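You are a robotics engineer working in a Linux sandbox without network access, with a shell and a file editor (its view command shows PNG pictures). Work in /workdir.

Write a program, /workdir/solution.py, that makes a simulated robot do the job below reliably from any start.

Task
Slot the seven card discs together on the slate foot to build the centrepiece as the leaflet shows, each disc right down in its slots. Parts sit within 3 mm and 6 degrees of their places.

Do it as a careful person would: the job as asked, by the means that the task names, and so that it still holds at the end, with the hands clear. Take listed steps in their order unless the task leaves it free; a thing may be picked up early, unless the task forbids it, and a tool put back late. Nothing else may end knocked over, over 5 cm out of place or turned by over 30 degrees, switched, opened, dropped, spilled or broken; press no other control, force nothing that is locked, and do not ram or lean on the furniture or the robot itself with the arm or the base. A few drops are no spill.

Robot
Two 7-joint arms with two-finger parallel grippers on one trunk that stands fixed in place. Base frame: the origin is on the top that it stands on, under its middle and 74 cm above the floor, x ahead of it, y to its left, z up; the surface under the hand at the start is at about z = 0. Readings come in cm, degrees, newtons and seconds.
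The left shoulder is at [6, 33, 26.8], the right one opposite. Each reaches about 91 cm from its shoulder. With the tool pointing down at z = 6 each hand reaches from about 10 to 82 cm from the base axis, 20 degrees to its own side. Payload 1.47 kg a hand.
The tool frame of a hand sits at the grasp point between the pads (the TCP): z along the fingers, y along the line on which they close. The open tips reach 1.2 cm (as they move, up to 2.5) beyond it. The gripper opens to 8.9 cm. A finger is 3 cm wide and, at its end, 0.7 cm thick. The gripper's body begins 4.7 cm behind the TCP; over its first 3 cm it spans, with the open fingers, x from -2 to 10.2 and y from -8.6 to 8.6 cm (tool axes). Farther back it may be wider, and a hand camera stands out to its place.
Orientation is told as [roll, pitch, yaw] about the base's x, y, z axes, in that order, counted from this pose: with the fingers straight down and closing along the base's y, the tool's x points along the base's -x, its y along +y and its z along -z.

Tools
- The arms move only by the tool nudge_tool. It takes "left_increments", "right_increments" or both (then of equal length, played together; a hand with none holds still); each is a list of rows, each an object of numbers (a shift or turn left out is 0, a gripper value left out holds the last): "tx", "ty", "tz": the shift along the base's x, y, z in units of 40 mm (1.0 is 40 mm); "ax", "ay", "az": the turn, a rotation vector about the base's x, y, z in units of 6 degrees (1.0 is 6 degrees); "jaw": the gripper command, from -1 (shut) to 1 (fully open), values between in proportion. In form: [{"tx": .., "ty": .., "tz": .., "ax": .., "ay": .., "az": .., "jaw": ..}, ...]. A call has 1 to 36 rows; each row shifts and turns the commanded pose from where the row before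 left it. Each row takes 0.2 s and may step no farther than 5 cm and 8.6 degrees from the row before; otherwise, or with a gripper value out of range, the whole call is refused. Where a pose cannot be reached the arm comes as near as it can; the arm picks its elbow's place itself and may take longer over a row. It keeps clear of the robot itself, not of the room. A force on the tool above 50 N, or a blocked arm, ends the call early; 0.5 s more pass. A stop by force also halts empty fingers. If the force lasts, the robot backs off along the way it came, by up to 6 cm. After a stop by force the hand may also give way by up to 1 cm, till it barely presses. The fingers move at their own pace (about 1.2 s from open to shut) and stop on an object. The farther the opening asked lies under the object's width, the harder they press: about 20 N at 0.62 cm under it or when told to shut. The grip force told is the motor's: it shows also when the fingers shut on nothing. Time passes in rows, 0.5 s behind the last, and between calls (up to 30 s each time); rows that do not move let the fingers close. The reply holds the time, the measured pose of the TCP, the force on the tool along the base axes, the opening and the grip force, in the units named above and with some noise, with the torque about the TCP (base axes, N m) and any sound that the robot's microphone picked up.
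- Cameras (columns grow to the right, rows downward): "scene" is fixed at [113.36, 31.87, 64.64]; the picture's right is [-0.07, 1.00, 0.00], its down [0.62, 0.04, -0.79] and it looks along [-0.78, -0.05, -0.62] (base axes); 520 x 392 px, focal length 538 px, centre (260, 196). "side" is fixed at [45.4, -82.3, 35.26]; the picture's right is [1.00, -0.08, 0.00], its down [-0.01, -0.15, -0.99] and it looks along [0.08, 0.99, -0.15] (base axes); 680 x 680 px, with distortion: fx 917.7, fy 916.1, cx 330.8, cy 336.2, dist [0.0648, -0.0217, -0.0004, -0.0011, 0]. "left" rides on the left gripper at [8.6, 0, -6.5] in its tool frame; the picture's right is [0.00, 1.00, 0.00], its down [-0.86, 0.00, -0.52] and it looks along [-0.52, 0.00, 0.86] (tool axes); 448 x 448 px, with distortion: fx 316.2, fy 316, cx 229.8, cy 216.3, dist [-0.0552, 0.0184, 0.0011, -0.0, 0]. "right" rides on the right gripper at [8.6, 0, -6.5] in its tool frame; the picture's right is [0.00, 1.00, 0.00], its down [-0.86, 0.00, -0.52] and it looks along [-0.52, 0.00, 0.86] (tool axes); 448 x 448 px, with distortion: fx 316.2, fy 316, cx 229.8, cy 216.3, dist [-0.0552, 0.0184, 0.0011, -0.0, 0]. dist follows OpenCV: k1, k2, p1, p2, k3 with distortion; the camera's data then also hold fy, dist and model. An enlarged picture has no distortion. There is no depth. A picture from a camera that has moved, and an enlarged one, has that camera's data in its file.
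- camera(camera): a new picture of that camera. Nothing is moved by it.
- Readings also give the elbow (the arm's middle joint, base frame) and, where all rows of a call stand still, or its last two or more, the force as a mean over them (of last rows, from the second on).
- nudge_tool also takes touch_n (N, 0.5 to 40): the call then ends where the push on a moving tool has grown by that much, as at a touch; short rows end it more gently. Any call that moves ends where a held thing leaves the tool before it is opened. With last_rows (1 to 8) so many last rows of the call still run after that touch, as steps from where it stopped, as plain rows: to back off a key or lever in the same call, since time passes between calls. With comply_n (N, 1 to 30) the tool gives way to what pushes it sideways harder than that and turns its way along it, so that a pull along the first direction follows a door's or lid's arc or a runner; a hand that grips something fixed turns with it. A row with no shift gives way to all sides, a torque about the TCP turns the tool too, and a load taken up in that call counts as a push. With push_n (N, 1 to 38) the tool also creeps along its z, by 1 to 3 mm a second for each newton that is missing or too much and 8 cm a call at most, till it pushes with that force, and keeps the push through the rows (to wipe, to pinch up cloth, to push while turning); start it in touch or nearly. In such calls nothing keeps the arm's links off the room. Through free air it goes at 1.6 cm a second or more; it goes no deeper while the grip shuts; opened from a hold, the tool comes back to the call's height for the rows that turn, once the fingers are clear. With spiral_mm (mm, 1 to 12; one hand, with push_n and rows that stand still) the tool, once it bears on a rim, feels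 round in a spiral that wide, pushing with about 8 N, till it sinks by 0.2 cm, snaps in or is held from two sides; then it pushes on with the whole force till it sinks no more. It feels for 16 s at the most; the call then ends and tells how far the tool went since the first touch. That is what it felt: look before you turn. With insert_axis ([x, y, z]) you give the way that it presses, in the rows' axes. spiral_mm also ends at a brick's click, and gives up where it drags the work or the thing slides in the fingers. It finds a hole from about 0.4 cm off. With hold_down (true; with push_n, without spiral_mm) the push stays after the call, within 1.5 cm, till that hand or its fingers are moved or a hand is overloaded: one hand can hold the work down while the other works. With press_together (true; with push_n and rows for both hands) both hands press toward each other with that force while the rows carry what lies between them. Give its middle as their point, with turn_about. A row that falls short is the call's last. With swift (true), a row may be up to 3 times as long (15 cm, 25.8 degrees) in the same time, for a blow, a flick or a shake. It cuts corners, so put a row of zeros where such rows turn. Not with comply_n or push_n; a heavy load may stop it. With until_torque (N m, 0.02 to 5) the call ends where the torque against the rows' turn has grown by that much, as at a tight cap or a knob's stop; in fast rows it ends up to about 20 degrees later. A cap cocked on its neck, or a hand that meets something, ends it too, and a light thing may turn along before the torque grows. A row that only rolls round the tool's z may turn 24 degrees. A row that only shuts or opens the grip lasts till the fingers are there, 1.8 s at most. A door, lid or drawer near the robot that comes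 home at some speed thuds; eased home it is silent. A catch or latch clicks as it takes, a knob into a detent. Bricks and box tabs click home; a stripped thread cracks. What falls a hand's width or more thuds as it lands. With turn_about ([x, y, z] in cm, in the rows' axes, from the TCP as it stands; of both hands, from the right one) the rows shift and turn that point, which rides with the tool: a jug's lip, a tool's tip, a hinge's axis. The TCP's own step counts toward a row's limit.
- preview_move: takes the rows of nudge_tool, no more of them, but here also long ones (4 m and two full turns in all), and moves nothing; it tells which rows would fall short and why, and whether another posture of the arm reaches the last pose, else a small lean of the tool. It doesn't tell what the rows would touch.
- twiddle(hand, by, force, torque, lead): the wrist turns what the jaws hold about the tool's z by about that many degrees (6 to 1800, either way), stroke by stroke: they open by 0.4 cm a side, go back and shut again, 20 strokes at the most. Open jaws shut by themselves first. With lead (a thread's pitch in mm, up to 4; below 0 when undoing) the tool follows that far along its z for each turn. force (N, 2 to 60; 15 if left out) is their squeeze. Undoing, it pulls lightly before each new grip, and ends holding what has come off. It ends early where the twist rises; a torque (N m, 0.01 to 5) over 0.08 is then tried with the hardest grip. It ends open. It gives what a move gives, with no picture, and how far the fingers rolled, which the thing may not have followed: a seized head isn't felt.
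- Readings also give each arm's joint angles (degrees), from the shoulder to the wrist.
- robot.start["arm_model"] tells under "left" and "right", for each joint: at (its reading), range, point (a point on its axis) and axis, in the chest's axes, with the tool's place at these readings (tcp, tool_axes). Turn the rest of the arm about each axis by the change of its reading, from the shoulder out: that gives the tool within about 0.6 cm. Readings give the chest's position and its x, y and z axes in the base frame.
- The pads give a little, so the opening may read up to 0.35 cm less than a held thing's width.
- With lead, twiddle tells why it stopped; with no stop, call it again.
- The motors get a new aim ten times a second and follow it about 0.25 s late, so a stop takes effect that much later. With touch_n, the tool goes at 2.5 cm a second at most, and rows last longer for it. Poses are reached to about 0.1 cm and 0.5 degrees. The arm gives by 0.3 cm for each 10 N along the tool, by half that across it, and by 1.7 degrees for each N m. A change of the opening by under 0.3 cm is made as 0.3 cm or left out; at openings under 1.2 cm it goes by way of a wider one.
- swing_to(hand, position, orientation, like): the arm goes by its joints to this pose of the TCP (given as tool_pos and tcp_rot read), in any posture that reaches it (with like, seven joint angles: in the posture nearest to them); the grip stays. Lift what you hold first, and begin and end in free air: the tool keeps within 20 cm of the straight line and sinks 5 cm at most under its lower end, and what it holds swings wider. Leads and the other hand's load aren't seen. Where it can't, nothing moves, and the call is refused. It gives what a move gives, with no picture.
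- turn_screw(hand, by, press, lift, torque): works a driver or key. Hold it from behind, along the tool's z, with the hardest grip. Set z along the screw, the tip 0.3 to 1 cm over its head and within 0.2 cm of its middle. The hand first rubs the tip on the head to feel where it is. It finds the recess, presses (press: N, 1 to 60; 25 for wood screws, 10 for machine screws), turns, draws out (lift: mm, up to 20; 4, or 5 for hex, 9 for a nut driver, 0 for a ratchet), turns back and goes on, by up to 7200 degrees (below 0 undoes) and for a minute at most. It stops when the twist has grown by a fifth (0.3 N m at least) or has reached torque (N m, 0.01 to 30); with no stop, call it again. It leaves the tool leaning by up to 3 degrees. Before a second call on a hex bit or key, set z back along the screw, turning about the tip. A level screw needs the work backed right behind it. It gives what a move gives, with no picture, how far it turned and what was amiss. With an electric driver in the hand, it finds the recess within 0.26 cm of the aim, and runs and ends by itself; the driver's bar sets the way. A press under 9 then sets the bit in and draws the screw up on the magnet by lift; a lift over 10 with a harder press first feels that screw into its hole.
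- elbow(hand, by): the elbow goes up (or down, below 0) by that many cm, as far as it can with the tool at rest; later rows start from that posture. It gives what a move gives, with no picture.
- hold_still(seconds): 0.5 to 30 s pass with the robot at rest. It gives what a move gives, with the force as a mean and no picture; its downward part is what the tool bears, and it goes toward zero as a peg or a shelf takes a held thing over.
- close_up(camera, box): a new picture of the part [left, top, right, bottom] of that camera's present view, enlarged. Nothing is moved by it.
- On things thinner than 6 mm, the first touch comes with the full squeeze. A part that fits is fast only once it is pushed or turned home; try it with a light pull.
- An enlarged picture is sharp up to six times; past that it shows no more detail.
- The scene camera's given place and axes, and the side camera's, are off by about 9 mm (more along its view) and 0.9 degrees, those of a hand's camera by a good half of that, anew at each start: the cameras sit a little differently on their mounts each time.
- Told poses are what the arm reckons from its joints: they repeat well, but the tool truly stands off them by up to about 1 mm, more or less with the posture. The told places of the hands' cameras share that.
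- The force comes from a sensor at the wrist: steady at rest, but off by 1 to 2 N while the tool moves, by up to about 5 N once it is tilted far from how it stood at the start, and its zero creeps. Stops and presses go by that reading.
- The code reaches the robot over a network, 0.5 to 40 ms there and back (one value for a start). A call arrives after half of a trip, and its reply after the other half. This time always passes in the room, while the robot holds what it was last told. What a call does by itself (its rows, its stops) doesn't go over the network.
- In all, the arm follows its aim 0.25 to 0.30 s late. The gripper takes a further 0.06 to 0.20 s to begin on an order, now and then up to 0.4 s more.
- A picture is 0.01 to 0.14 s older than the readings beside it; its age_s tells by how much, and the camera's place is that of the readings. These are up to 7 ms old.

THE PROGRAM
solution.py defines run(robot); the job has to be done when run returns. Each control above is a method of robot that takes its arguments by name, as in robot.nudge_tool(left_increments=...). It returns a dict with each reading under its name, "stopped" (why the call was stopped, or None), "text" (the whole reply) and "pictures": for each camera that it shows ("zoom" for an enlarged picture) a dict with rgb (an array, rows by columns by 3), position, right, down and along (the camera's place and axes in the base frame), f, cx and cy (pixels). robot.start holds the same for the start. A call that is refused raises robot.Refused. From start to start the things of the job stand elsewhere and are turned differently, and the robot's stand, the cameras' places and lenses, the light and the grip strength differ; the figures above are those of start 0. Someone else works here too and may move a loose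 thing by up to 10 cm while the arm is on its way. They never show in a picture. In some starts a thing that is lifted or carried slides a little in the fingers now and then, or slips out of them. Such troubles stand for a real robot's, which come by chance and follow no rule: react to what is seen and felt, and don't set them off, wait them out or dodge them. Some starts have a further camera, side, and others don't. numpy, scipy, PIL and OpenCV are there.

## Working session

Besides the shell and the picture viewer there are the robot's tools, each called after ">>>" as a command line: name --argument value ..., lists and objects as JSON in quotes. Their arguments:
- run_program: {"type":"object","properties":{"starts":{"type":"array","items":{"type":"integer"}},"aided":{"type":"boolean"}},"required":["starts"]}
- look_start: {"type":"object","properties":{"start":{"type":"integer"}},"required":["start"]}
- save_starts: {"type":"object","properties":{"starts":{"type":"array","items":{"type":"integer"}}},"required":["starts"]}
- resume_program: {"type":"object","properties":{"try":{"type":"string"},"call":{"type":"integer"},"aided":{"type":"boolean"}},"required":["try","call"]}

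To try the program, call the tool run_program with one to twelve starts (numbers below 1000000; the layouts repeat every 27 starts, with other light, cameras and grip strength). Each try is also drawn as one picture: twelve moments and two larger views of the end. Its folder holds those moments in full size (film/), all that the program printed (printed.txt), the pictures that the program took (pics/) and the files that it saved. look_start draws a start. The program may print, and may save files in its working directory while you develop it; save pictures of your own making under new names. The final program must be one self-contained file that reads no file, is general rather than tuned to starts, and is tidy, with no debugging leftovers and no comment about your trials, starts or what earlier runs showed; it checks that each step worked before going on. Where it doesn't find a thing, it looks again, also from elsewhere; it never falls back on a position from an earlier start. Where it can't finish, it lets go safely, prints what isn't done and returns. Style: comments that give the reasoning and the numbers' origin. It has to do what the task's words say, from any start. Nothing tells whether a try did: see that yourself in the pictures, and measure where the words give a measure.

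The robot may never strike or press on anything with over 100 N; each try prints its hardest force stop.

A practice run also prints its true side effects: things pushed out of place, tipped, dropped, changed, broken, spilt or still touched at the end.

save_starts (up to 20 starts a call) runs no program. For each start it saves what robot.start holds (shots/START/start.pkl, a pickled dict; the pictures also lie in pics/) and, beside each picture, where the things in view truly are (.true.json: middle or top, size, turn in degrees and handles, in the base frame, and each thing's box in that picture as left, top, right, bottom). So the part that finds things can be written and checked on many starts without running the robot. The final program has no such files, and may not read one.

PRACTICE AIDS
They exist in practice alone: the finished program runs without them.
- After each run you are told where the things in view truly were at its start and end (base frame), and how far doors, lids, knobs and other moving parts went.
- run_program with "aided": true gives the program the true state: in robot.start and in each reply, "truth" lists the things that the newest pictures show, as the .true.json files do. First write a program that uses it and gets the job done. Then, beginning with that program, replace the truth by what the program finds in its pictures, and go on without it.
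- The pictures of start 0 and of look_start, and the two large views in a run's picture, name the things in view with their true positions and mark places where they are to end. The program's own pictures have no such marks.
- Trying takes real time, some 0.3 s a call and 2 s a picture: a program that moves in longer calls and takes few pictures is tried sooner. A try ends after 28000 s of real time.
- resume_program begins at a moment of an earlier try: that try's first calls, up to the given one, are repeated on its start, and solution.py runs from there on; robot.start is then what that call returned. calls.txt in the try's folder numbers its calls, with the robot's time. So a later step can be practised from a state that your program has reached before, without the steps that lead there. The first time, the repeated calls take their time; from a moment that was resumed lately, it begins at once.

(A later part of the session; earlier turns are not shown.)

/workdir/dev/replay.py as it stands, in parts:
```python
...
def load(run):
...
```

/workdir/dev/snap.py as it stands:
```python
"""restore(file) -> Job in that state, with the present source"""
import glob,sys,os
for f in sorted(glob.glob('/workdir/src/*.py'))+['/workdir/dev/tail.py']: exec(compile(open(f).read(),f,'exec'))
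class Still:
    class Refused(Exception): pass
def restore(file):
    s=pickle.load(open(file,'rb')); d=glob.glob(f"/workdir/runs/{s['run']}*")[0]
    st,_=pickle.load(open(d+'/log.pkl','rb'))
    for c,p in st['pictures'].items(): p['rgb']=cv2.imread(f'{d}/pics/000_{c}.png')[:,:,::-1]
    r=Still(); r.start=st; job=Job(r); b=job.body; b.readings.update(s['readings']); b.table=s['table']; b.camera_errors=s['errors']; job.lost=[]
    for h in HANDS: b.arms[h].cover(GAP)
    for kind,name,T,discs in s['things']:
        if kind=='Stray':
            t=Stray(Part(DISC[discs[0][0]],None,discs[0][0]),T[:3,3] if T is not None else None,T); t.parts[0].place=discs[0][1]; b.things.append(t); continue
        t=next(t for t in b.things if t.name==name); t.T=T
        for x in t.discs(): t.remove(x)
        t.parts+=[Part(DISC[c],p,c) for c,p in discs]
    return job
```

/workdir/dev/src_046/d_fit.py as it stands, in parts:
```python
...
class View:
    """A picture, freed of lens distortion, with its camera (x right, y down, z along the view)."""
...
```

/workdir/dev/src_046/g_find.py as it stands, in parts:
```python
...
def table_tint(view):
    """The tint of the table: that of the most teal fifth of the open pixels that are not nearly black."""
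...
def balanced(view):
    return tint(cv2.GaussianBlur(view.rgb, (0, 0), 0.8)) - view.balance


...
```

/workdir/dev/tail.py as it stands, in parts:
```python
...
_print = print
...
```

>>> run_program --starts '[4,24,29,36]' --aided true

```text
start 4: the program ran to its end; ended at 3154 s after 2058 calls; force stops 0; side effects: none; picture: runs/056_start4/film.png
truly, at the start (base frame, cm): slate foot middle [47.9, 22.4, 2.8], turned 16.0 degrees; slotted disc middle [37.3, 10.7, 4.2], turned 54.0 degrees; slotted disc middle [51.5, 41.9, 4.2], turned 33.0 degrees; slotted disc middle [32.9, 13.9, 4.2], turned 54.0 degrees; slotted disc middle [57.5, 32.7, 4.2], turned 33.0 degrees; slotted disc middle [41.8, 7.4, 4.2], turned 54.0 degrees; slotted disc middle [54.5, 37.3, 4.2], turned 33.0 degrees; slotted disc middle [28.5, 17.2, 4.2], turned 54.0 degrees; leaflet middle [33.2, 47.5, 13.3], turned 37.0 degrees; disc rack middle [54.6, 37.3, 0.8], turned 33.0 degrees; disc rack middle [35.2, 12.4, 0.8], turned 54.0 degrees
truly, at the end (base frame, cm): slate foot middle [48.0, 22.3, 2.8], turned 16.0 degrees; slotted disc middle [46.0, 21.8, 5.6], turned 106.0 degrees; slotted disc middle [49.9, 22.9, 5.6], turned -74.0 degrees; slotted disc middle [48.5, 20.5, 9.2], turned 16.0 degrees; slotted disc middle [47.4, 24.3, 9.2], turned 16.0 degrees; slotted disc middle [46.0, 21.8, 12.8], turned 106.0 degrees; slotted disc middle [49.8, 23.0, 12.8], turned 106.0 degrees; slotted disc middle [47.9, 22.4, 16.8], turned 17.0 degrees; disc rack middle [35.0, 12.5, 0.8], turned 53.0 degrees; disc rack middle [54.6, 37.3, 0.8], turned 33.0 degrees; leaflet middle [33.2, 47.5, 13.3], turned 37.0 degrees
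DEV drop rack pink [37.22 10.59 11.45] call 51
Setback: a pink disc has slipped out of the fingers
DEV at call 53 73.9
DEV drop rack pink [51.56 41.91 11.56] call 133
Setback: a pink disc has slipped out of the fingers
DEV at call 135 184.7
Setback: a pink disc had to be shifted
DEV at call 156 220.1
Setback: a pink disc has slipped out of the fingers
DEV at call 186 271.2
Setback: the right hand cannot take the pink disc as planned
DEV at call 204 303.0
Setback: a pink disc has slipped out of the fingers
DEV at call 223 335.7
DEV drop tower grey [48.5  20.25 12.55] call 367
Setback: a grey disc has slipped out of the fingers
DEV at call 396 591.4
DEV drop rack grey [55.65 35.18  9.49] call 424
DEV drop tower green [45.68 21.4  17.01] call 495
Setback: a green disc has slipped out of the fingers
DEV at call 497 735.8
DEV drop rack green [41.72  7.44 10.89] call 597
Setback: a green disc has slipped out of the fingers
DEV at call 599 885.6
Setback: a green disc had to be shifted
DEV at call 624 932.5
Setback: a green disc had to be shifted
DEV at call 648 975.9
Setback: a green disc has slipped out of the fingers
DEV at call 682 1023.9
Setback: the loose green disc was not found
DEV at call 793 1208.6
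Setback: the loose green disc was not found
DEV at call 909 1412.8
Setback: the loose green disc was not found
DEV at call 1074 1665.5
Setback: the loose green disc was not found
DEV at call 1172 1835.3
Setback: the loose green disc was not found
DEV at call 1380 2077.8
Setback: the loose green disc was not found
DEV at call 1539 2345.0
Setback: the loose green disc was not found
DEV at call 1637 2498.2
Setback: the loose green disc was not found
DEV at call 1753 2680.9
Setback: the loose green disc was not found
DEV at call 1845 2828.6
DEV drop rack gold [28.57 17.39 12.13] call 1981
Setback: a gold disc has slipped out of the fingers
DEV at call 1983 3047.1
DONE 3153.7
calls 2058 cpu 708

start 24: the program ran to its end; ended at 1140 s after 777 calls; force stops 0; side effects: none; picture: runs/056_start24/film.png
truly, at the start (base frame, cm): slate foot middle [16.5, -2.8, 2.8], turned -86.0 degrees; slotted disc middle [8.7, 18.4, 4.2], turned -78.0 degrees; slotted disc middle [26.1, -20.0, 4.2], turned -93.0 degrees; slotted disc middle [14.1, 19.5, 4.2], turned -78.0 degrees; slotted disc middle [15.1, -19.4, 4.2], turned -93.0 degrees; slotted disc middle [3.3, 17.2, 4.2], turned -78.0 degrees; slotted disc middle [20.6, -19.7, 4.2], turned -93.0 degrees; slotted disc middle [19.5, 20.7, 4.2], turned -78.0 degrees; leaflet middle [52.7, -8.2, 13.3], turned -109.0 degrees; disc rack middle [20.6, -19.8, 0.8], turned -93.0 degrees
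truly, at the end (base frame, cm): slate foot middle [16.5, -2.8, 2.8], turned -86.0 degrees; slotted disc middle [16.4, -0.8, 5.6], turned 4.0 degrees; slotted disc middle [16.7, -4.8, 5.6], turned -176.0 degrees; slotted disc middle [18.5, -2.6, 9.2], turned 94.0 degrees; slotted disc middle [14.5, -2.9, 9.2], turned 94.0 degrees; slotted disc middle [16.6, -4.8, 12.8], turned -176.0 degrees; slotted disc middle [16.4, -0.8, 12.8], turned -176.0 degrees; slotted disc middle [16.5, -2.7, 16.8], turned -86.0 degrees; disc rack middle [20.6, -19.8, 0.8], turned -93.0 degrees; leaflet middle [52.7, -8.2, 13.3], turned -109.0 degrees; disc rack middle [11.5, 18.9, 0.8], turned -78.0 degrees
DEV drop rack pink [ 25.85 -20.02  11.53] call 55
Setback: a pink disc has slipped out of the fingers
DEV at call 57 80.2
DEV drop tower pink [16.14 -0.97 11.04] call 215
Setback: a pink disc has slipped out of the fingers
DEV at call 217 321.1
DEV drop tower grey [18.74 -2.11 15.79] call 296
Setback: a grey disc has slipped out of the fingers
DEV at call 298 437.6
Setback: a grey disc is not where it was
DEV at call 349 526.8
DEV drop tower grey [18.36 -2.32 14.1 ] call 461
Setback: a grey disc has slipped out of the fingers
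DEV at call 463 687.0
DEV drop tower green [16.87 -4.91 17.58] call 512
Setback: a green disc has slipped out of the fingers
DEV at call 527 768.3
Setback: a green disc had to be shifted
DEV at call 558 824.3
DEV drop tower green [16.72 -4.76 17.63] call 682
Setback: a green disc has slipped out of the fingers
DEV at call 684 1011.2
DEV drop rack gold [19.44 20.68  8.84] call 717
Setback: a gold disc has slipped out of the fingers
DEV at call 719 1057.6
DONE 1140.4
calls 777 cpu 179

start 29: the program ran to its end; ended at 3699 s after 1938 calls; force stops 0; side effects: cp white2 is still touched; picture: runs/056_start29/film.png
truly, at the start (base frame, cm): slate foot middle [42.2, 27.1, 2.8], turned 25.0 degrees; slotted disc middle [34.0, 1.3, 4.2], turned 17.0 degrees; slotted disc middle [56.5, 36.3, 4.2], turned 47.0 degrees; slotted disc middle [32.4, 6.6, 4.2], turned 17.0 degrees; slotted disc middle [64.5, 28.8, 4.2], turned 47.0 degrees; slotted disc middle [35.6, -3.9, 4.2], turned 17.0 degrees; slotted disc middle [60.5, 32.6, 4.2], turned 47.0 degrees; slotted disc middle [30.7, 11.8, 4.2], turned 17.0 degrees; leaflet middle [35.7, 49.7, 13.3], turned 48.0 degrees; disc rack middle [33.3, 4.0, 0.8], turned 17.0 degrees; disc rack middle [60.6, 32.7, 0.8], turned 47.0 degrees
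truly, at the end (base frame, cm): slate foot middle [42.1, 27.1, 2.8], turned 25.0 degrees; slotted disc middle [40.3, 26.2, 5.6], turned -64.0 degrees; slotted disc middle [43.9, 28.0, 5.6], turned -65.0 degrees; slotted disc middle [43.0, 25.3, 9.2], turned 25.0 degrees; slotted disc middle [1.7, 5.7, 3.1], turned -28.0 degrees; slotted disc middle [35.6, -3.9, 4.2], turned 17.0 degrees; slotted disc middle [60.5, 32.5, 4.2], turned 47.0 degrees; slotted disc middle [30.7, 11.8, 4.2], turned 17.0 degrees; leaflet middle [35.7, 49.7, 13.3], turned 48.0 degrees; disc rack middle [60.6, 32.6, 0.8], turned 47.0 degrees; disc rack middle [33.3, 4.0, 0.8], turned 17.0 degrees
V at call 711 1190.2
Setback: the loose grey disc offers no hold for the next step (grey)
DEV at call 768 1285.8
Setback: the loose grey disc was not found
DEV at call 1087 1947.7
Setback: the loose grey disc offers no hold for the next step (grey)
DEV at call 1130 2020.4
Setback: the loose grey disc offers no hold for the next step (grey)
DEV at call 1144 2047.5
Setback: the loose grey disc offers no hold for the next step (grey)
DEV at call 1158 2073.2
Setback: the loose grey disc offers no hold for the next step (grey)
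DEV at call 1173 2099.3
Setback: the loose grey disc offers no hold for the next step (grey)
DEV at call 1219 2209.3
Setback: the loose grey disc offers no hold for the next step (grey)
DEV at call 1288 2351.0
Setback: the loose grey disc was not found
DEV at call 1637 3114.8
Setback: the loose grey disc offers no hold for the next step (grey)
DEV at call 1684 3223.7
Setback: the loose grey disc offers no hold for the next step (grey)
DEV at call 1699 3251.3
Setback: the loose grey disc offers no hold for the next step (grey)
DEV at call 1714 3279.9
Setback: the loose grey disc offers no hold for the next step (grey)
DEV at call 1731 3313.2
Setback: the loose grey disc offers no hold for the next step (grey)
DEV at call 1746 3342.2
Setback: the loose grey disc offers no hold for the next step (grey)
DEV at call 1762 3373.7
Setback: the loose grey disc offers no hold for the next step (grey)
DEV at call 1778 3403.4
Setback: the loose grey disc offers no hold for the next step (grey)
DEV at call 1793 3432.0
Setback: the loose grey disc offers no hold for the next step (grey)
DEV at call 1809 3461.6
Setback: the loose grey disc offers no hold for the next step (grey)
DEV at call 1826 3492.8
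Setback: the loose grey disc offers no hold for the next step (grey)
DEV at call 1842 3521.7
Setback: the loose grey disc offers no hold for the next step (grey)
DEV at call 1858 3550.3
Setback: the loose grey disc offers no hold for the next step (grey)
DEV at call 1875 3580.8
Setback: the loose grey disc offers no hold for the next step (grey)
DEV at call 1892 3615.3
Setback: the loose grey disc offers no hold for the next step (grey)
DEV at call 1908 3643.9
Setback: the loose grey disc offers no hold for the next step (grey)
DEV at call 1923 3670.7
Setback: the loose grey disc offers no hold for the next step (grey)
DEV at call 1938 3698.6
Not done: these discs were not seen to be down in their slots: grey, grey, green, green, gold
calls 1938 cpu 1231

start 36: the program ran to its end; ended at 2703 s after 1778 calls; force stops 0; side effects: none; picture: runs/056_start36/film.png
truly, at the start (base frame, cm): slate foot middle [44.0, 27.2, 2.8], turned 32.0 degrees; slotted disc middle [39.1, 10.3, 4.2], turned 44.0 degrees; slotted disc middle [53.7, 42.0, 4.2], turned 31.0 degrees; slotted disc middle [35.3, 14.2, 4.2], turned 44.0 degrees; slotted disc middle [59.3, 32.5, 4.2], turned 31.0 degrees; slotted disc middle [43.0, 6.3, 4.2], turned 44.0 degrees; slotted disc middle [56.5, 37.3, 4.2], turned 31.0 degrees; slotted disc middle [31.5, 18.2, 4.2], turned 44.0 degrees; leaflet middle [35.4, 55.0, 13.3], turned 39.0 degrees; disc rack middle [37.3, 12.3, 0.8], turned 44.0 degrees; disc rack middle [56.6, 37.3, 0.8], turned 31.0 degrees
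truly, at the end (base frame, cm): slate foot middle [44.0, 27.2, 2.8], turned 32.0 degrees; slotted disc middle [40.7, 7.9, 3.4], turned 38.0 degrees; slotted disc middle [53.7, 42.0, 4.2], turned 31.0 degrees; slotted disc middle [35.3, 14.2, 4.2], turned 44.0 degrees; slotted disc middle [59.3, 32.5, 4.2], turned 31.0 degrees; slotted disc middle [43.2, 6.1, 4.2], turned 44.0 degrees; slotted disc middle [56.5, 37.3, 4.2], turned 31.0 degrees; slotted disc middle [31.5, 18.2, 4.2], turned 44.0 degrees; leaflet middle [35.4, 55.0, 13.3], turned 39.0 degrees; disc rack middle [56.6, 37.3, 0.8], turned 31.0 degrees; disc rack middle [37.3, 12.3, 0.8], turned 44.0 degrees
 60.2
DEV drop rack pink [38.78 10.3  10.81] call 84
Setback: a pink disc has slipped out of the fingers
DEV at call 86 119.8
Setback: the loose pink disc was not found
DEV at call 136 198.0
Setback: the loose pink disc was not found
DEV at call 198 292.1
Setback: the loose pink disc was not found
DEV at call 261 386.6
Setback: the loose pink disc was not found
DEV at call 319 481.2
Setback: the loose pink disc was not found
DEV at call 364 548.7
Setback: the loose pink disc was not found
DEV at call 409 616.8
Setback: the loose pink disc was not found
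DEV at call 456 694.7
Setback: the loose pink disc was not found
DEV at call 499 759.5
Setback: the loose pink disc was not found
DEV at call 546 830.5
Setback: the loose pink disc was not found
DEV at call 592 902.3
Setback: the loose pink disc was not found
DEV at call 654 996.8
Setback: the loose pink disc was not found
DEV at call 712 1083.1
Setback: the loose pink disc was not found
DEV at call 757 1150.9
Setback: the loose pink disc was not found
DEV at call 802 1221.7
Setback: the loose pink disc was not found
DEV at call 848 1289.2
Setback: the loose pink disc was not found
DEV at call 893 1354.7
Setback: the loose pink disc was not found
DEV at call 937 1419.1
Setback: the loose pink disc was not found
DEV at call 983 1487.3
Setback: the loose pink disc was not found
DEV at call 1029 1554.1
Setback: the loose pink disc was not found
DEV at call 1074 1621.9
Setback: the loose pink disc was not found
DEV at call 1120 1694.8
Setback: the loose pink disc was not found
DEV at call 1166 1768.3
Setback: the loose pink disc was not found
DEV at call 1211 1833.2
Setback: the loose pink disc was not found
DEV at call 1258 1904.7
Setback: the loose pink disc was not found
DEV at call 1316 1995.3
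Setback: the loose pink disc was not found
DEV at call 1374 2086.6
Setback: the loose pink disc was not found
DEV at call 1420 2157.2
Setback: the loose pink disc was not found
DEV at call 1479 2243.1
Setback: the loose pink disc was not found
DEV at call 1523 2311.0
Setback: the loose pink disc was not found
DEV at call 1568 2381.7
Setback: the loose pink disc was not found
DEV at call 1613 2453.3
Setback: the loose pink disc was not found
DEV at call 1660 2525.9
Setback: the loose pink disc was not found
DEV at call 1720 2614.8
Setback: the loose pink disc was not found
DEV at call 1778 2703.4
Not done: these discs were not seen to be down in their slots: pink, pink, grey, grey, green, green, gold
calls 1778 cpu 597
```

```bash
cd /workdir; grep -n "" runs/056_start36/full.txt | sed -n 18,110p | cut -c1-190; cat dev/pic.py
```

```text
18:   card [ 0.25  0.03 -0.06] [50, 3, 36, 59] [272, 272, 152, 193]
19:   card [ 0.08  0.37 -0.06] [139, 51, 2, 45] [122, 122, 249, 199]
20:   card [ 0.59  0.22 -0.29] [8, 41, 122, 28] [285, 285, 155, 206]
21:===== pink 30.4
22:choose 18.9 rack for 3 left  tilt 0 route 3.5
23:[3] locate foot [44.27 27.47 -0.19] [31.2  0.   0. ] support [0.93] 448 
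24:[4] locate foot [44.06 27.59 -0.1 ] [31.2  0.   0. ] support [0.93] 445 
25:[5] locate foot [43.8  27.46 -0.21] [31.2  0.   0. ] support [0.93] 361 
26:[6] locate foot [43.55 26.98 -0.19] [31.3  0.   0. ] support [0.94] 440 
27:   swing off 39 [  7.   4.   3.  35.  -0. 141.  90.] [-12.   0.  14.   0.  -2.   0.   1.]
28:[7] locate foot [43.86 26.84 -0.16] [31.2  0.   0. ] support [0.5] 428 
29:Setback: the foot is not where it was
30:DEV at call 42 60.2
31:find foot 0 1.04 -0.17 [43.86 27.04] 26
32:   seen 1.17 [43.36 27.04] 31
33:[8] locate foot [43.36 27.07 -0.04] [31.3  0.   0. ] support [0.96] 426 
34:   parts [0.94, 0.97]
35:===== pink 73.6
36:choose 18.3 rack for 4 right  tilt 0 route 3.2
37:[9] locate rack for 4 [37.29 12.44  0.09] [43.9  0.   0. ] support [0.79] 1174 
38:[10] locate rack for 4 [37.16 12.43  0.08] [43.9  0.   0. ] support [0.76] 1333 
39:[11] locate rack for 4 [37.02 12.32  0.1 ] [44.  0.  0.] support [0.74] 1242 
40:[12] locate rack for 4 [37.   12.17  0.04] [44.  0.  0.] support [0.78] 1237 
41:[13] locate rack for 4 [37.12 12.07  0.09] [43.9  0.   0. ] support [0.76] 1095 
42:calibration right [ 0.18  0.12 -0.   -0.02 -1.92  0.12  0.18 -0.12  0.06 -0.13  0.11 -0.07] 0.038
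43:[14] locate rack for 4 [37.24 12.24 -0.02] [44.1  0.   0. ] support [0.65] 997 
44:[15] measure [39.16 10.27  4.19] [44.1 -1.8 -0. ] support [0.93] 287 (array([ 0.01, -0.01,  0.01, -0.05, -1.83, -0.02]), 0.82)
45:   card [ 0.61  0.16 -0.35] [3, 41, 135, 39] [249, 249, 128, 175]
46:[16] measure [39.14 10.27  4.18] [44.  -1.8  0.2] support [0.94, 0.97] 529 (array([-0.01,  0.02, -0.01,  0.21,  0.07, -0.1 ]), 0.9)
47:DEV drop rack
48:Setback: a pink disc has slipped out of the fingers
49:DEV at call 86 119.8
50:seek (0, 0) 0.0 [-42.98  18.82   3.23] [-0.08 -0.93 -0.36]
51:[17] trace
52:seek (0, 0) 0.0 [19.1  83.32  0.35] [ 0.04 -0.06  1.  ]
53:[18] trace
54:seek [ 0. 18.] 0.0 [30.25 71.7   3.52] [-0.89 -0.41  0.2 ]
55:[19] trace
56:seek [18.  0.] 0.0 [-26.68  24.66   2.82] [-0.79 -0.11 -0.6 ]
57:[20] trace
58:seek [  0. -18.] 0.0 [ 52.46 -20.58   1.61] [-0.37 -0.28  0.88]
59:[21] trace
60:seek [-18.  -0.] 0.0 [15.36 76.01  0.22] [-0.06 -0.15  0.99]
61:[22] trace
62:seek [ 0. 38.] 0.0 [62.97 -6.25  1.99] [-0.01  0.55  0.83]
63:[23] trace
64:seek [24.43 29.11] 0.0 [ 70.71 -18.25   1.4 ] [-0.1   0.41  0.91]
65:[24] trace
66:seek [37.42  6.6 ] 0.0 [ 3.78 71.64  0.95] [0.26 0.17 0.95]
67:[25] trace
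68:seek [-13.   -35.71] 0.0 [100.34   4.19   0.41] [ 0.07 -0.01  1.  ]
69:[26] trace
70:seek [-32.91 -19.  ] 0.0 [-26.34  56.23   0.77] [-0.2  -0.23  0.95]
71:[27] trace
72:seek [-37.42   6.6 ] 0.0 [ 64.26 -36.37   3.48] [ 0.77  0.59 -0.26]
73:[28] trace
74:seek [-24.43  29.11] 0.0 [-3.87 71.01  0.62] [ 0.16 -0.05  0.99]
75:[29] trace
76:Setback: the loose pink disc was not found
77:DEV at call 136 198.0
78:seek (0, 0) 0.0 [ 90.87 -36.74   0.82] [ 0.05 -0.25  0.97]
79:[30] trace
80:seek (0, 0) 0.01 [ 19.01 -38.01   0.86] [0.08 0.34 0.94]
81:[31] trace
82:seek [ 0. 18.] 0.0 [ 62.93 -41.19   1.02] [ 0.26 -0.13  0.96]
83:[32] trace
84:seek [18.  0.] 0.0 [118.39  50.48   1.31] [0.45 0.09 0.89]
85:[33] trace
86:seek [  0. -18.] 0.0 [ 67.09 -27.68   2.48] [-0.6  -0.27 -0.75]
87:[34] trace
88:seek [-18.  -0.] 0.0 [ 47.28 -19.49   0.72] [ 0.24 -0.1   0.97]
89:[35] trace
90:seek [ 0. 38.] 0.0 [127.02  -8.74   3.33] [-0.75  0.55  0.37]
91:[36] trace
92:seek [24.43 29.11] 0.0 [ 49.59 -60.03   1.28] [ 0.4  -0.15  0.9 ]
93:[37] trace
94:seek [37.42  6.6 ] 0.0 [ 98.41 -47.5    3.53] [-0.98 -0.02 -0.22]
95:[38] trace
96:seek [-13.   -35.71] 0.0 [ 69.23 -18.48   2.83] [-0.56  0.5   0.66]
97:[39] trace
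98:seek [-32.91 -19.  ] 0.0 [ 79.4  -30.78   1.52] [-0.31  0.39  0.87]
99:[40] trace
100:seek [-37.42   6.6 ] 0.0 [106.39 -45.98   1.58] [ 0.4  -0.09  0.91]
101:[41] trace
102:seek [-24.43  29.11] 0.07 [30.09 53.58  3.13] [ 0.22  0.81 -0.55]
103:[42] trace
104:   closer 0.09 [29.75 55.03  2.64] [ 0.39 -0.68 -0.62]
105:[43] trace
106:   closer 0.08 [29.87 55.01  2.72] [ 0.45 -0.66 -0.6 ]
107:[44] trace
108:   spins [(0, 0), (0, 0), (0, 0), (0, 0)]
109:[45] stray [29.87 55.01  2.72] [-145.8   -0.1  -36.9] support [0.0, 0.0] 0 (array([ 0.45, -0.66, -0.6 ]), 0.0)
110:   closer 0.08 [31.14 53.58 13.22] [ 0.42 -0.75 -0.51]
"""python3 dev/pic.py RUN call,call,... [cols] [size] -> view/a.jpg"""
import sys,pickle,glob,os,cv2,numpy as np
d=glob.glob(f'/workdir/runs/{sys.argv[1]}*')[0]
st,L=pickle.load(open(d+'/log.pkl','rb'))
files=iter(sorted((f for f in glob.glob(d+'/pics/*.png') if '/000_' not in f),key=lambda f:int(os.path.basename(f).split('_')[0])))
at={}
for i,(n,k,r) in enumerate(L,1):
    if isinstance(r,str): continue
    for c in r.get('pictures',{}): at[i]=next(files)
want=[]
for s in sys.argv[2].split(','):
    if '-' in s: a,b=map(int,s.split('-')); want+=[i for i in sorted(at) if a<=i<=b]
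    else: want.append(int(s))
cols=int(sys.argv[3]) if len(sys.argv)>3 else 3; size=int(sys.argv[4]) if len(sys.argv)>4 else 450
ims=[]
for i in want:
    im=cv2.imread(at[i]); s=size/max(im.shape[:2]); im=cv2.resize(im,None,fx=s,fy=s,interpolation=cv2.INTER_AREA)
    o=np.zeros((size,size,3),np.uint8); o[:im.shape[0],:im.shape[1]]=im[:size,:size]; cv2.putText(o,str(i),(5,20),0,0.7,(0,255,255),2); ims.append(o)
while len(ims)%cols: ims.append(np.zeros((size,size,3),np.uint8))
cv2.imwrite('/workdir/view/a.jpg',np.vstack([np.hstack(ims[k:k+cols]) for k in range(0,len(ims),cols)])); print(want)
```

```bash
cd /workdir; cat src/g_find.py | sed -n 95,240p; cat src/h_measure.py
```

```text
            pixels = (view.centre + view.f * q[:, :2] / np.maximum(q[:, 2:], 1e-3)).clip(0, view.size - 1).astype(int)
            square_on = -(away_own + point) @ normal / np.maximum(q[:, 2], 1e-3)
            total += self.gains[kind][pixels[:, 1], pixels[:, 0]] * np.clip(4 * square_on - 0.3, 0, 1)
        # A near picture counts for more than a far one.
        return total / len(spots) * np.minimum(view.f / np.linalg.norm(away, axis=1) / 6, 2)


def spots_of(thing):
    """Sample spots on and round a thing: (kind, point, the side from which it shows)."""
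    up, spots = (0, 0, 1), []
    circle = turn(2, np.arange(15, 360, 30))[:, :, 0]
    if isinstance(thing, Leaflet):
        def panel(foot, x, s):
            slope = np.array([0, LEAFLET_RIDGE - foot, LEAFLET_TOP])
            return (x, foot, 0) + s * unit(slope), (0, np.sign(foot) * slope[2], abs(slope[1]))

        spots += [("paper", *panel(LEAFLET_FRONT, x, s)) for x in (-20, -7, 7, 20) for s in (1, 13.5, 28.5)]
        spots += [("paper", *panel(LEAFLET_FRONT, x, 6.3)) for x in (-9, 4.5, 19.5)]
        spots += [("paper", *panel(LEAFLET_BACK, x, s)) for x in (-20, 0, 20) for s in (4, 25)]
        # The dark round plan at the lower right, and the foot drawn at the upper left.
        spots += [("print", *panel(LEAFLET_FRONT, 12.5 + 3.5 * x, 6.3 + 3.5 * s)) for x, s, _ in circle[::2]]
        spots += [("print", *panel(LEAFLET_FRONT, x, 18)) for x in (-17, -13)]
        spots += [("table", (x, LEAFLET_FRONT - 2, 0), (0, -1, 0.6)) for x in range(-20, 21, 8)]
        spots += [("table", (x, y, 0), (x, 0, 12)) for x in (-23.5, 23.5) for y in (-8, -2, 6)]
        spots += [("table", (x, LEAFLET_BACK + 2.5, 0), (0, 1, 0.3)) for x in (-16, 0, 16)]
    elif isinstance(thing, Rack):
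        end = thing.length / 2
        spots += [("board", (x, y, RACK_TOP), up) for x in (-2.9, 0, 2.9) for y in np.linspace(0.7 - end, end - 0.7, 7)]
        spots += [("table", (x, y, 0), (x, 0, 2)) for x in (-5, 5) for y in np.linspace(1 - end, end - 1, 5)]
        spots += [("table", (x, side * (end + 1.8), 0), (0, side, 0.6)) for x in (-2.5, 0, 2.5) for side in (-1, 1)]
    else:
        spots += [("slate", (5.2 * x, 5.2 * y, FOOT_TOP), (x, y, 1 if thing.discs() else 4)) for x, y, _ in circle]
        spots += [("table", (7.6 * x, 7.6 * y, 0), (x, y, 1)) for x, y, _ in circle]
        if len(thing.discs()) < 3:
            spots += [("brass", (x, y, FOOT_TOP + 1.5), up) for x in (-2.7, 0, 2.7) for y in PAIR]
    for disc, x, side in itertools.product(thing.discs(), (-2.2, 2.2), (-1, 1)):
        spots.append(("card", carry(disc.place, (x, 0, 1.2)), side * disc.place[:3, 1]))
    return [(kind, np.float32(point), np.float32(unit(np.array(side, float)))) for kind, point, side in spots]


def doubt(places, refuted):
    """How often a close look near each place has been in vain."""
    return sum(np.linalg.norm(places[:, :2] - T[:2, 3], axis=1) < 4 for T in refuted)


def likeliest(thing, glances, places, count=1, middle=None, refuted=()):
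    """The best (score, pose) of a thing among the places (x, y, yaw), each polished, none close to another.

    Of places that no picture shows, those nearest to `middle` come first.
    """
    spots = spots_of(thing)

    def scores(some):
        total, doubts = sum(glance.score(spots, some) for glance in glances), doubt(some, refuted)
        total = np.minimum(total, total * 0.4 ** doubts) - doubts / 4
        return total if middle is None else total - np.hypot(*(some[:, :2] - middle).T) / 2000

    found, rough = [], scores(places)
    while len(found) < count and len(places):
        starts = places[np.argsort(-rough)[:5]]
        for step in (1.0, 0.5):
            steps = np.array(list(itertools.product((-1, 0, 1), repeat=3))) * (step, step, 5 * step)
            starts = (starts[:, None] + steps).reshape(-1, 3)
            fine = scores(starts)
            starts = starts[np.argsort(-fine)[:5]]
        found.append((fine.max(), pose(*starts[0, :2], 0, starts[0, 2])))
        far = np.hypot(*(places[:, :2] - starts[0, :2]).T) > 8
        places, rough = places[far], rough[far]
    return sorted(found, key=lambda entry: -entry[0])


def places_in(low, high, step, yaws):
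    return np.stack(np.meshgrid(np.arange(low[0], high[0], step), np.arange(low[1], high[1], step), yaws), -1).reshape(-1, 3)


class Trace:
    """Where a picture shows a card's colour that the known things do not account for: 1 if so, -1 if not."""

    def __init__(self, view, colour, things, table):
        self.view, tints = view, balanced(view)
        unlike = {paint: unlikeness(tints, paint) for paint in PAINTS}
        # The floor beside the table is as brown as the racks, and the leaflet has discs printed on it.
        unlike["paper"] = unlike[colour]
        rival, covered = np.minimum(np.minimum(unlike["table"], unlike["wood"]), 36), np.zeros(view.open.shape, bool)
        for T, half, paint in (solid for thing in things for solid in thing.painted_solids()):
            mask = view.shadow(corners(grown([(T, half)], 0.2))) > 0
            rival, covered = np.where(mask, np.minimum(rival, unlike[paint]), rival), covered | mask
        gain = np.tanh((rival - unlike[colour]) / 6)
        # Walls pass for grey card and the floor for gold, so what shows beyond the table counts for nothing.
        rays, eye = view.rays(np.argwhere(np.ones(gain.shape))[:, ::-1]), view.camera[:3, 3]
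        beyond = outside(eye - rays * eye[2] / np.minimum(rays[:, 2:], -0.01), ConvexHull(table)).reshape(gain.shape) > 1
        # Where a known thing shows, the disc may still lie behind it.
        self.gain = np.where(covered, np.maximum(gain, -0.1), gain) * view.open * ~beyond

    def guesses(self, count):
        """Middles and normals of discs that would cover some of the coloured pixels: flat ones, and others."""
        weights = np.maximum(cv2.blur(self.gain, (7, 7)), 1e-2).ravel() ** 3
        rows, columns = np.unravel_index(RANDOM.choice(weights.size, count, p=weights / weights.sum()), self.gain.shape)
        rays = self.view.rays(np.c_[columns, rows])
        flat, eye = RANDOM.random(count) < 0.3, self.view.camera[:3, 3]
        heights = np.where(flat, THICK / 2, RANDOM.exponential(5, count))
        middles = eye + rays * ((heights - eye[2]) / np.minimum(rays[:, 2], -0.1))[:, None]
        return np.c_[middles, np.where(flat[:, None], (0, 0, 1), unit(RANDOM.normal(size=(count, 3))))]

    def mean(self, points):
        columns, rows = np.moveaxis(np.clip(self.view.project(points) + 0.5, 0, self.view.size - 1).astype(int), -1, 0)
        return self.gain[rows, columns].mean(1)

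    def score(self, faces, middles, normals):
        """The gain over each disc's face, by the area that it takes up against a disc that lies flat below."""
        eye = self.view.camera[:3, 3]
        square_on = np.abs(np.sum(unit(eye - middles) * normals, 1)) + THICK / RADIUS
        # A patch that goes on all round the disc is too large to be it.
        halo = self.mean(middles[:, None] + ring(RADIUS + 1, 12)[:, ::2] @ self.view.camera[:3, :2].T)
        return (self.mean(faces) - np.maximum(halo, 0)) * square_on * (eye[2] / np.maximum(eye[2] - middles[:, 2], 8)) ** 2


def likeliest_disc(traces, solids, near, refuted):
    """The (score, pose but for its spin) of the disc that best explains the traces, by breeding guesses."""
    face = np.vstack([ring(radius, count) for radius, count in ((1.3, 5), (2.4, 10), (3.2, 15))])

    def axes(normals):
        level = unit(np.cross(normals, (1e-3, 2e-3, 1)))
        return np.stack([level, normals, np.cross(level, normals)], axis=-1)

    def scores(guesses):
        middles, normals = guesses[:, :3], unit(guesses[:, 3:])
        offsets = np.einsum("nij,pj->npi", axes(normals), face)
        seen = sum(trace.score(middles[:, None] + offsets, middles, normals) for trace in traces)
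        # It seldom rolls far from where it was lost.  And it has to rest on something, without being sunk into it.
        seen = np.minimum(seen, seen / (1 + np.hypot(*(middles - near)[:, :2].T) / 15))
        body = middles[:, None] + offsets * RADIUS / 3.2
        gap = np.minimum(body[..., 2], distance(body, solids)).min(1)
        return seen * 0.5 ** doubt(middles, refuted) - 0.1 * len(traces) * np.maximum(np.abs(gap) - 0.4, 0)

    guesses = np.vstack([trace.guesses(2400 // len(traces)) for trace in traces])
    for size in np.geomspace(1.2, 0.1, 10):
        best = guesses[np.argsort(-scores(guesses))[:40]]
        steps = RANDOM.normal(size=(20, 40, 6)) * size * (1, 1, 0.6, 0.2, 0.2, 0.2)
        guesses = np.vstack([best, *(best + steps)])
    fine = scores(guesses)
    best, T = guesses[np.argmax(fine)], np.eye(4)
    T[:3] = np.c_[axes(unit(best[3:])), best[:3]]
    return fine.max(), T


# ---------------------------------------------------------------- measuring things

def viewpoint(target, yaw, height, back=0.0, aside=0.0, slant=0.0):
    """A tool pose over a target, drawn back to its camera's side and slanted that way about the target."""
    return pose(*target, yaw, -slant) @ pose(-back, aside, height) @ DOWN


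def around(T, margin):
    """Points round the disc at T."""
    return corners(grown([(T, DISC_SOLID)], margin))


def facing(view, T):
    """From 1 or -1 for a camera square to one or the other face of the disc at T, to 0 for one that sees it edge-on."""
    return unit(carry(inv(T), view.camera[:3, 3]))[1]


def locate(thing, T, views, spread, others=()):
    """Fit a thing's place on the table (x, y, z, yaw) to pictures, from T on; returns it and the fit."""
    T = pose(z=-T[2, 3]) @ T
    others = [*others, *((part.plate, T @ part.place) for part in thing.screens)]
    fit = Fit(views, lambda x: thing.laid_out(T @ pose(*x)), spread, others).search().search(0.25).refine()
    debug("locate " + thing.name, fit, T @ pose(*fit.x))  #D
    return T @ pose(*fit.x), fit


def free_fit(plate, T, views, spread, others=(), reaches=(7, 5, 4, 3, 2, 2), search=False):
    """Fit one plate, free in all six ways; returns its pose and the fit."""
    fit = Fit(views, lambda x: [(plate, T @ twist(x))], spread, others)
    if search:
        fit.search().search(0.25)
    return T @ twist(fit.refine(reaches).x), fit


def loose_fit(plate, T, views, others=()):
    """Fit a disc whose pose is known roughly and whose spin not at all: first its rim, then its slots."""
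    T, _ = free_fit(BLANK, T, views, (0.7, 0.7, 0.7, 10, 0.01, 10), others, search=True)
    spins, fits = np.arange(0, 360, 4), []
    tallies = np.array([Fit(views, lambda x: [(plate, T @ pose(spin=spin + x[0]))], [2], others).refine([4]).tally()
                        for spin in spins])
    for _ in range(4):
        spin = spins[np.argmax(tallies)]
        tallies[np.abs(wrap(spins - spin)) < 10] = tallies.min()
        fits.append(free_fit(plate, T @ pose(spin=spin), views, (0.2, 0.2, 0.2, 2, 2, 2), others))
    print("   spins", [(round(angles(inv(T) @ found)[1]), int(fit.tally())) for found, fit in fits])  #D
    return max(fits, key=lambda found: found[1].tally())


def misfits(view, T, others):
    """How badly the disc at T fits each kind of card, by its tint and by its slots; None if it hardly shows."""
    eye, side = view.camera[:3, 3], facing(view, T)
    # Spots on its upper part that miss the slots and the gold disc's heart.
    points = carry(T, [(x, np.sign(side) * THICK / 2, z) for x in np.linspace(-2.8, 2.8, 15) for z in np.linspace(-1, 2, 7)
                       if 1.7 < math.hypot(x, z) < 3.0 and (z < 1.5 or abs(x) < 1.5)])
    points = points[view.inside(view.project(points))]
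    for plate, where in others + view.in_front:
        points = points[~plate.hides(carry(inv(where), eye), carry(inv(where), points))]
    if len(points) < 8 or abs(side) < 0.15:
        return None
    columns, rows = np.rint(view.project(points)).astype(int).T
    seen = np.median(balanced(view)[rows, columns], 0)
    tallies = {colour: free_fit(DISC[colour], T, [view], (0.2, 0.1, 0.1, 0.5, 3, 1), others)[1].tally() for colour in CARDS}
    print("   card", seen, [round(float(unlikeness(seen, c))) for c in CARDS], [int(tallies[c]) for c in CARDS])  #D
    return {colour: unlikeness(seen, colour) - tallies[colour] / 2 for colour in CARDS}


def in_fingers(view, hold, tool):
    """The hold as the hand's own picture shows it, or as it was if the disc cannot be made out.

    A disc that is held by its faces shows edge-on, which only tells where its plane is.
    """
    plate, T = hold.disc.plate, tool @ hold.place
    if hold.by_rim:
        found, fit = free_fit(plate, T, [view], (0.1, 0.1, 0.1, 2, 2, 2))
        if fit.support() < 0.8 or fit.slot_support() < 0.55:
            found, fit = loose_fit(plate, T, [view])
            found = min((found @ same for same in symmetries(hold.disc.colour)), key=lambda alike: apart(alike, T))
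        # Its middle can only be midway between the pads, which are 3 wide.
        if fit.slot_support() < 0.55 or np.any(np.abs(inv(tool) @ found)[:2, 3] > (1.5, 0.3)):
            return hold
    else:
        fit = Fit([view], lambda x: [(plate, T @ pose(y=x[0]))], [0.15]).search().refine()
        found = T @ pose(y=fit.x[0])
    debug("in fingers", fit, inv(tool) @ found)  #D
    return Hold(hold.hand, hold.disc, inv(tool) @ found) if fit.support() > 0.55 else hold


def in_plane(view, hold, tool, others):
    """The hold as a picture of the disc's face shows it, or None; its spin stays as it was unless the slots show.

    Its weight may have slid it down by as much as the fingers overlap it, and turned it a little.
    """
    T, others, found = tool @ hold.place, others + fingers(tool, THICK), []
    for sunk in np.arange(0, 2.6, 0.8):
        start = pose(*sunk * (T[2, 1] * T[:3, 1] - (0, 0, 1))) @ T
        fit = Fit([view], lambda x, start=start: [(BLANK, start @ pose(x[0], 0, x[1]))], (0.9, 0.9), others).search().refine()
        found.append((fit.support(), fit.parts(fit.x)[0][1]))
    share, T = max(found, key=lambda entry: entry[0])
    print("   in plane", (inv(tool) @ T)[:3, 3], np.round([f[0] for f in found], 2))  #D
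    if share < 0.55:
        return None
    found = []
    for spin in range(-20, 21, 4):
        fit = Fit([view], lambda x, spin=spin: [(hold.disc.plate, T @ pose(x[0], 0, x[1], spin=spin + x[2]))],
                  (0.05, 0.05, 2), others).refine((4, 3, 2, 2))
        found.append((fit.slot_support(), fit.parts(fit.x)[0][1]))
    share, spun = max(found, key=lambda entry: entry[0])
    print("   in plane slots", (inv(tool) @ spun)[:3, 3], np.round(angles(inv(tool) @ spun), 1), np.round([f[0] for f in found], 2))  #D
    return Hold(hold.hand, hold.disc, inv(tool) @ (spun if share > 0.55 else T))
```

```bash
cd /workdir; python3 dev/pic.py 056_start36 87-112 3 450; cat dev/t_snap.py; sed -n 1,94p src/g_find.py
```

```text
[90, 93, 96, 99, 102, 105, 108, 111]
"""python3 dev/t_snap.py RUN : pickle the program's world at each fetch of a loose disc -> snaps/"""
import glob,sys,os
code=open(glob.glob(f'/workdir/runs/{sys.argv[1]}*/solution.py')[0]).read()
exec(compile(code,'sol','exec')); exec(open('/workdir/dev/replay.py').read())
fake=Fake(sys.argv[1]); rec=Recorder(fake)
if DROPS: install_drops(rec)
_fetch=Job.fetch; seen=set()
def fetch(self):
    b=self.body
    if (os.environ.get("ALL") or any(isinstance(t,Stray) for t in b.known())) and fake.i not in seen:
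        seen.add(fake.i)
        snap=dict(run=sys.argv[1],call=fake.i,readings={k:v for k,v in b.readings.items() if k not in('pictures','truth')},table=b.table,errors=b.camera_errors,
          things=[(type(t).__name__,t.name,t.T,[(d.colour,d.place) for d in t.discs()]) for t in b.things])
        pickle.dump(snap,open(f'/workdir/snaps/{sys.argv[1]}_{fake.i:04d}.pkl','wb'))
    return _fetch(self)
Job.fetch=fetch
_print=lambda *a:None
try: Job(rec).build()
except BaseException as e: sys.stdout.write(repr(e)[:100]+'\n')
sys.stdout.write(f'{sys.argv[1]} {len(seen)} snaps, to call {fake.i} of {len(fake.L)}\n')


# ---------------------------------------------------------------- finding things by their colours

# Each material's ln(red / green), ln(green / blue) and ln(green), less those of the teal table top
# in the same picture, and their scatter; measured over many cameras and lights.
PAINTS = {"table": ((0.04, 0.00, 0.0), (0.05, 0.035, 0.4)),
          "wood": ((0.49, 0.29, 0.0), (0.08, 0.10, 0.25)),
          "slate": ((0.27, -0.03, -0.35), (0.04, 0.03, 0.22)),
          "brass": ((0.48, 0.75, -0.7), (0.08, 0.18, 0.5)),
          "paper": ((0.31, 0.06, 0.4), (0.05, 0.04, 0.3)),
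          "pink": ((0.60, 0.09, -0.1), (0.05, 0.05, 0.3)),
          "grey": ((0.32, 0.06, 0.25), (0.05, 0.06, 0.3)),
          "green": ((0.05, 0.30, 0.1), (0.05, 0.06, 0.3)),
          "gold": ((0.45, 0.58, 0.2), (0.06, 0.08, 0.3))}
CARDS = ("pink", "grey", "green", "gold")


def tint(rgb):
    red, green, blue = np.moveaxis(np.log(np.asarray(rgb, np.float32) + 4), -1, 0)
    return np.stack([red - green, green - blue, green], axis=-1)


def unlikeness(tints, paint):
    middle, scatter = PAINTS[paint]
    return np.sum(((tints - middle) / scatter) ** 2, axis=-1)


def table_tint(view):
    """The tint of the table: that of the most teal fifth of the open pixels that are not nearly black."""
    tints = tint(cv2.GaussianBlur(view.rgb, (0, 0), 0.8))[view.open >= view.open.max()]
    tints = tints[tints[:, 2] >= min(3.5, np.median(tints[:, 2]))]
    redness = tints[:, 0] - 0.6 * tints[:, 1]
    # The limits are the table's under the strongest colour casts, in case little of it shows.
    return np.clip(np.median(tints[redness <= np.percentile(redness, 20)], 0), (-0.45, -0.22, 4.0), (-0.17, 0.06, 5.2))


def balanced(view):
    return tint(cv2.GaussianBlur(view.rgb, (0, 0), 0.8)) - view.balance


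def bare_table(view):
    """The mask of the pixels that surely show the table.

    The sky in the window is of its hue but brighter, and its mirror image in the pane is dimmer and patchy.
    """
    tints = balanced(view)
    bare = (unlikeness(tints, "table") < 6.8) & (np.abs(tints[..., 2]) < 0.45)
    patches = cv2.connectedComponents(cv2.erode(bare.astype(np.uint8) * view.open, np.ones((9, 9))))[1]
    return (patches > 0) & (np.bincount(patches.ravel())[patches] > 1000)


def table_spots(view):
    """Places where a picture shows the table, drawn 6% towards the camera to allow for its errors."""
    rays, eye = view.rays(np.argwhere(bare_table(view))[::7, ::-1]), view.camera[:3, 3]
    rays = rays[rays[:, 2] < -0.3]
    return (eye - 0.94 * rays * eye[2] / rays[:, 2:])[:, :2]


class Glance:
    """A whole picture, sorted by material."""

    def __init__(self, view):
        self.view, tints = view, balanced(view)
        like = {paint: 1 / (1 + (unlikeness(tints, paint) / 9) ** 3) for paint in PAINTS}
        table, wood = like["table"], like["wood"]
        card = np.max([like[paint] for paint in CARDS], 0)
        dark = np.clip(3 * (cv2.blur(tints[..., 2], (61, 61)) - tints[..., 2]), 0, 1) * (1 - table)
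        # The brown floor passes for wood or brass, but lies outside the table's outline.
        top = cv2.erode((table > 0.7).astype(np.uint8) * view.open, np.ones((5, 5)))
        if top.any():
            cv2.fillConvexPoly(top, cv2.convexHull(cv2.findNonZero(top)), 1)
        top = cv2.dilate(top, np.ones((9, 9)))
        # What each kind of spot gains or loses by what is seen there.  Bare table round a thing
        # proves little by itself, so it gains little.
        gains = {"table": 1.3 * table - 0.8,
                 "board": top * np.maximum(2 * wood, 0.9 * card) - table - 0.6,
                 "card": 1.2 * np.maximum(card, wood) - table - 0.5,
                 "slate": 2 * top * np.maximum(like["slate"], like["brass"] / 2) - table - 0.7,
                 "brass": 3 * top * cv2.dilate(like["brass"], np.ones((5, 5))) - table - 1,
                 "paper": 1.5 * like["paper"] * (1 - dark) - 2 * table - 0.6,
                 "print": 3 * dark - 2 * table - 1}
        self.gains = {kind: (gain * view.open).astype(np.float32) for kind, gain in gains.items()}

    def score(self, spots, places):
        """How well a thing's spots fit this picture, for each of the places (x, y, yaw)."""
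        view, total = self.view, np.zeros(len(places), np.float32)
        eye, axes = view.camera[:3, 3], view.camera[:3, :3].astype(np.float32)
        turns = turn(2, places[:, 2]).astype(np.float32)
        away = (np.c_[places[:, :2], 0 * places[:, 0]] - eye).astype(np.float32)
        away_own = np.einsum("nji,nj->ni", turns, away)
        origin, to_camera = away @ axes, np.einsum("ji,njk->nik", axes, turns)
        for kind, point, normal in spots:
            q = origin + to_camera @ point
```

View /workdir/view/a.jpg

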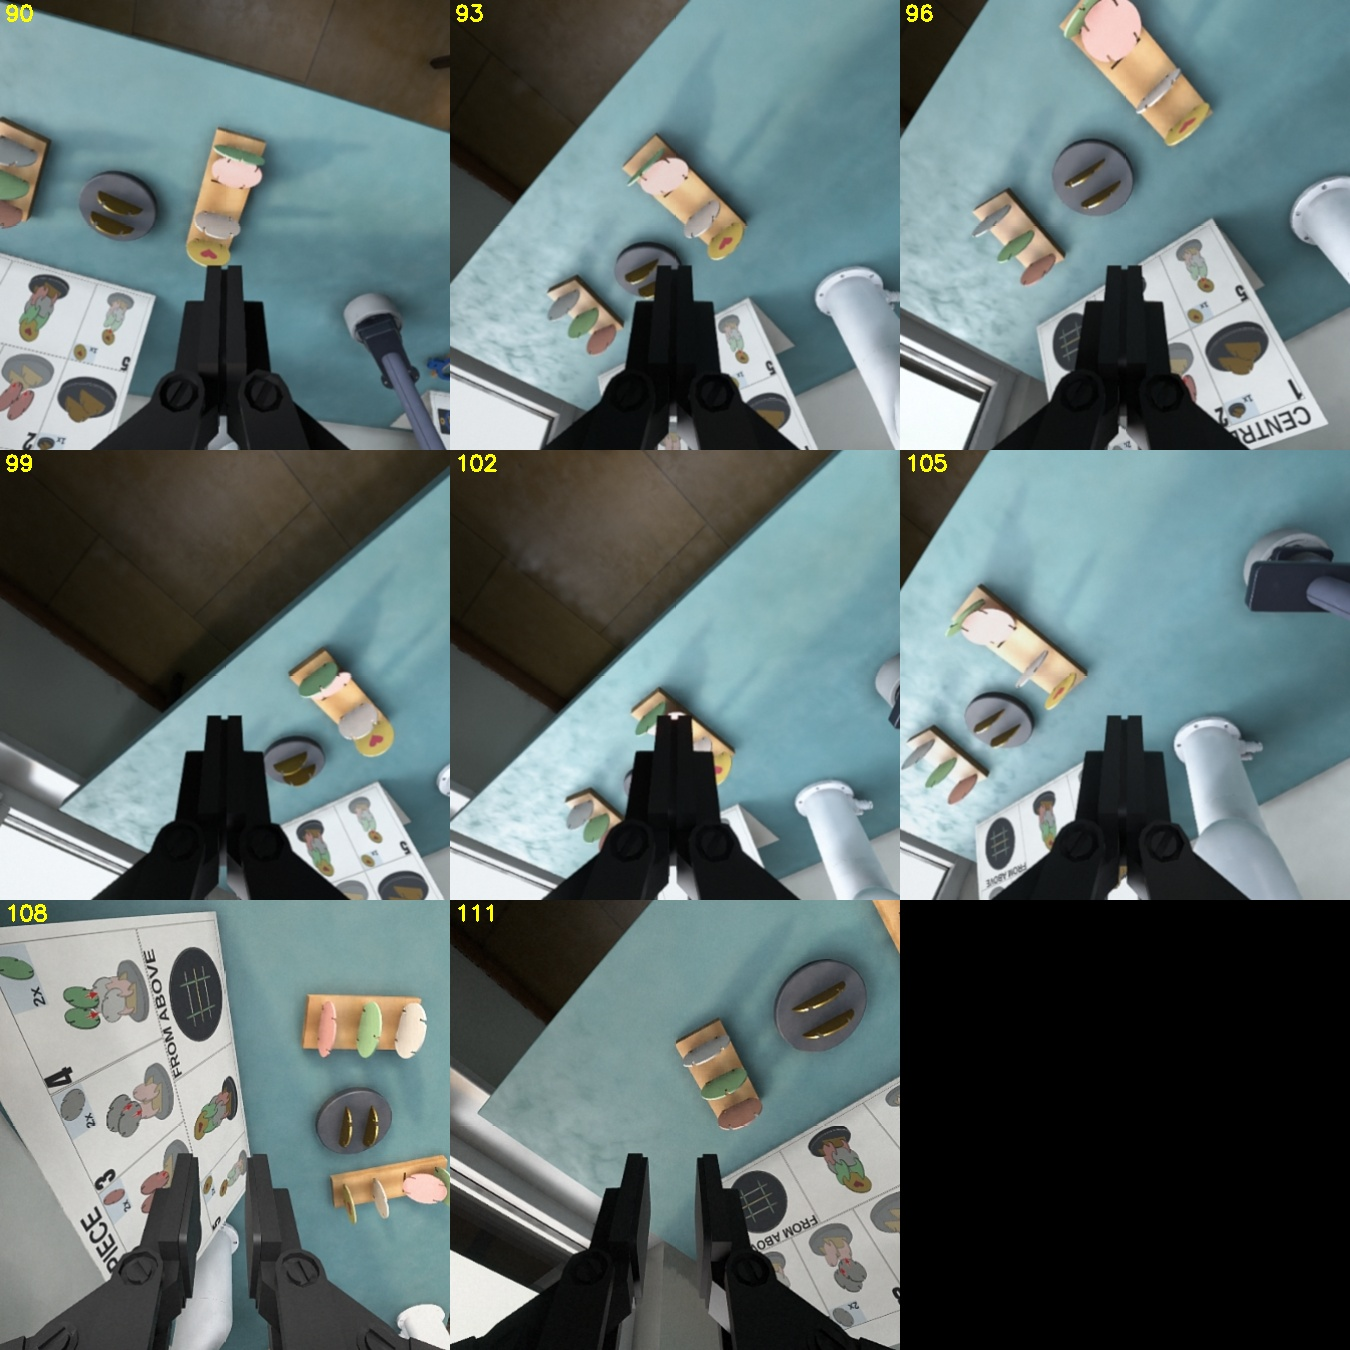

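```bash
cd /workdir; cat > dev/t_px.py <<'EOF'
exec(open('/workdir/dev/snap.py').read())
def pics(run):
    d=glob.glob(f'/workdir/runs/{run}*')[0]
    st,L=pickle.load(open(d+'/log.pkl','rb'))
    files=iter(sorted((f for f in glob.glob(d+'/pics/*.png') if '/000_' not in f),key=lambda f:int(os.path.basename(f).split('_')[0])))
    at={}
    for i,(n,k,r) in enumerate(L,1):
        if isinstance(r,str): continue
        for c,p in r.get('pictures',{}).items(): at[i]=(c,p,next(files),r,k)
    return at
def view_of(entry):
    c,p,f,r,k=entry; p=dict(p); p['rgb']=cv2.imread(f)[:,:,::-1]; return View(p)
if __name__=='__main__':
    at=pics('056_start36')
    for i,(u,v) in ((90,(237,175)),(93,(218,176)),(96,(212,30)),(105,(88,175)),(108,(425,288))):
        w=view_of(at[i]); w.balance=table_tint(w); px=w.rgb[v-3:v+4,u-3:u+4].reshape(-1,3)
        _print(i,np.median(px,0),w.balance,np.median(balanced(w)[v-3:v+4,u-3:u+4].reshape(-1,3),0), w.rgb.max((0,1)))
    _print(at[90][3].get('truth'))
EOF
python3 dev/t_px.py
```

```text
Traceback (most recent call last):
  File "/workdir/dev/t_px.py", line 16, in <module>
    w=view_of(at[i]); w.balance=table_tint(w); px=w.rgb[v-3:v+4,u-3:u+4].reshape(-1,3)
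                                ~~~~~~~~~~^^^
  File "/workdir/src/g_find.py", line 31, in table_tint
    tints = tint(cv2.GaussianBlur(view.rgb, (0, 0), 0.8))[view.open >= view.open.max()]
                                                          ^^^^^^^^^
AttributeError: 'View' object has no attribute 'open'
```

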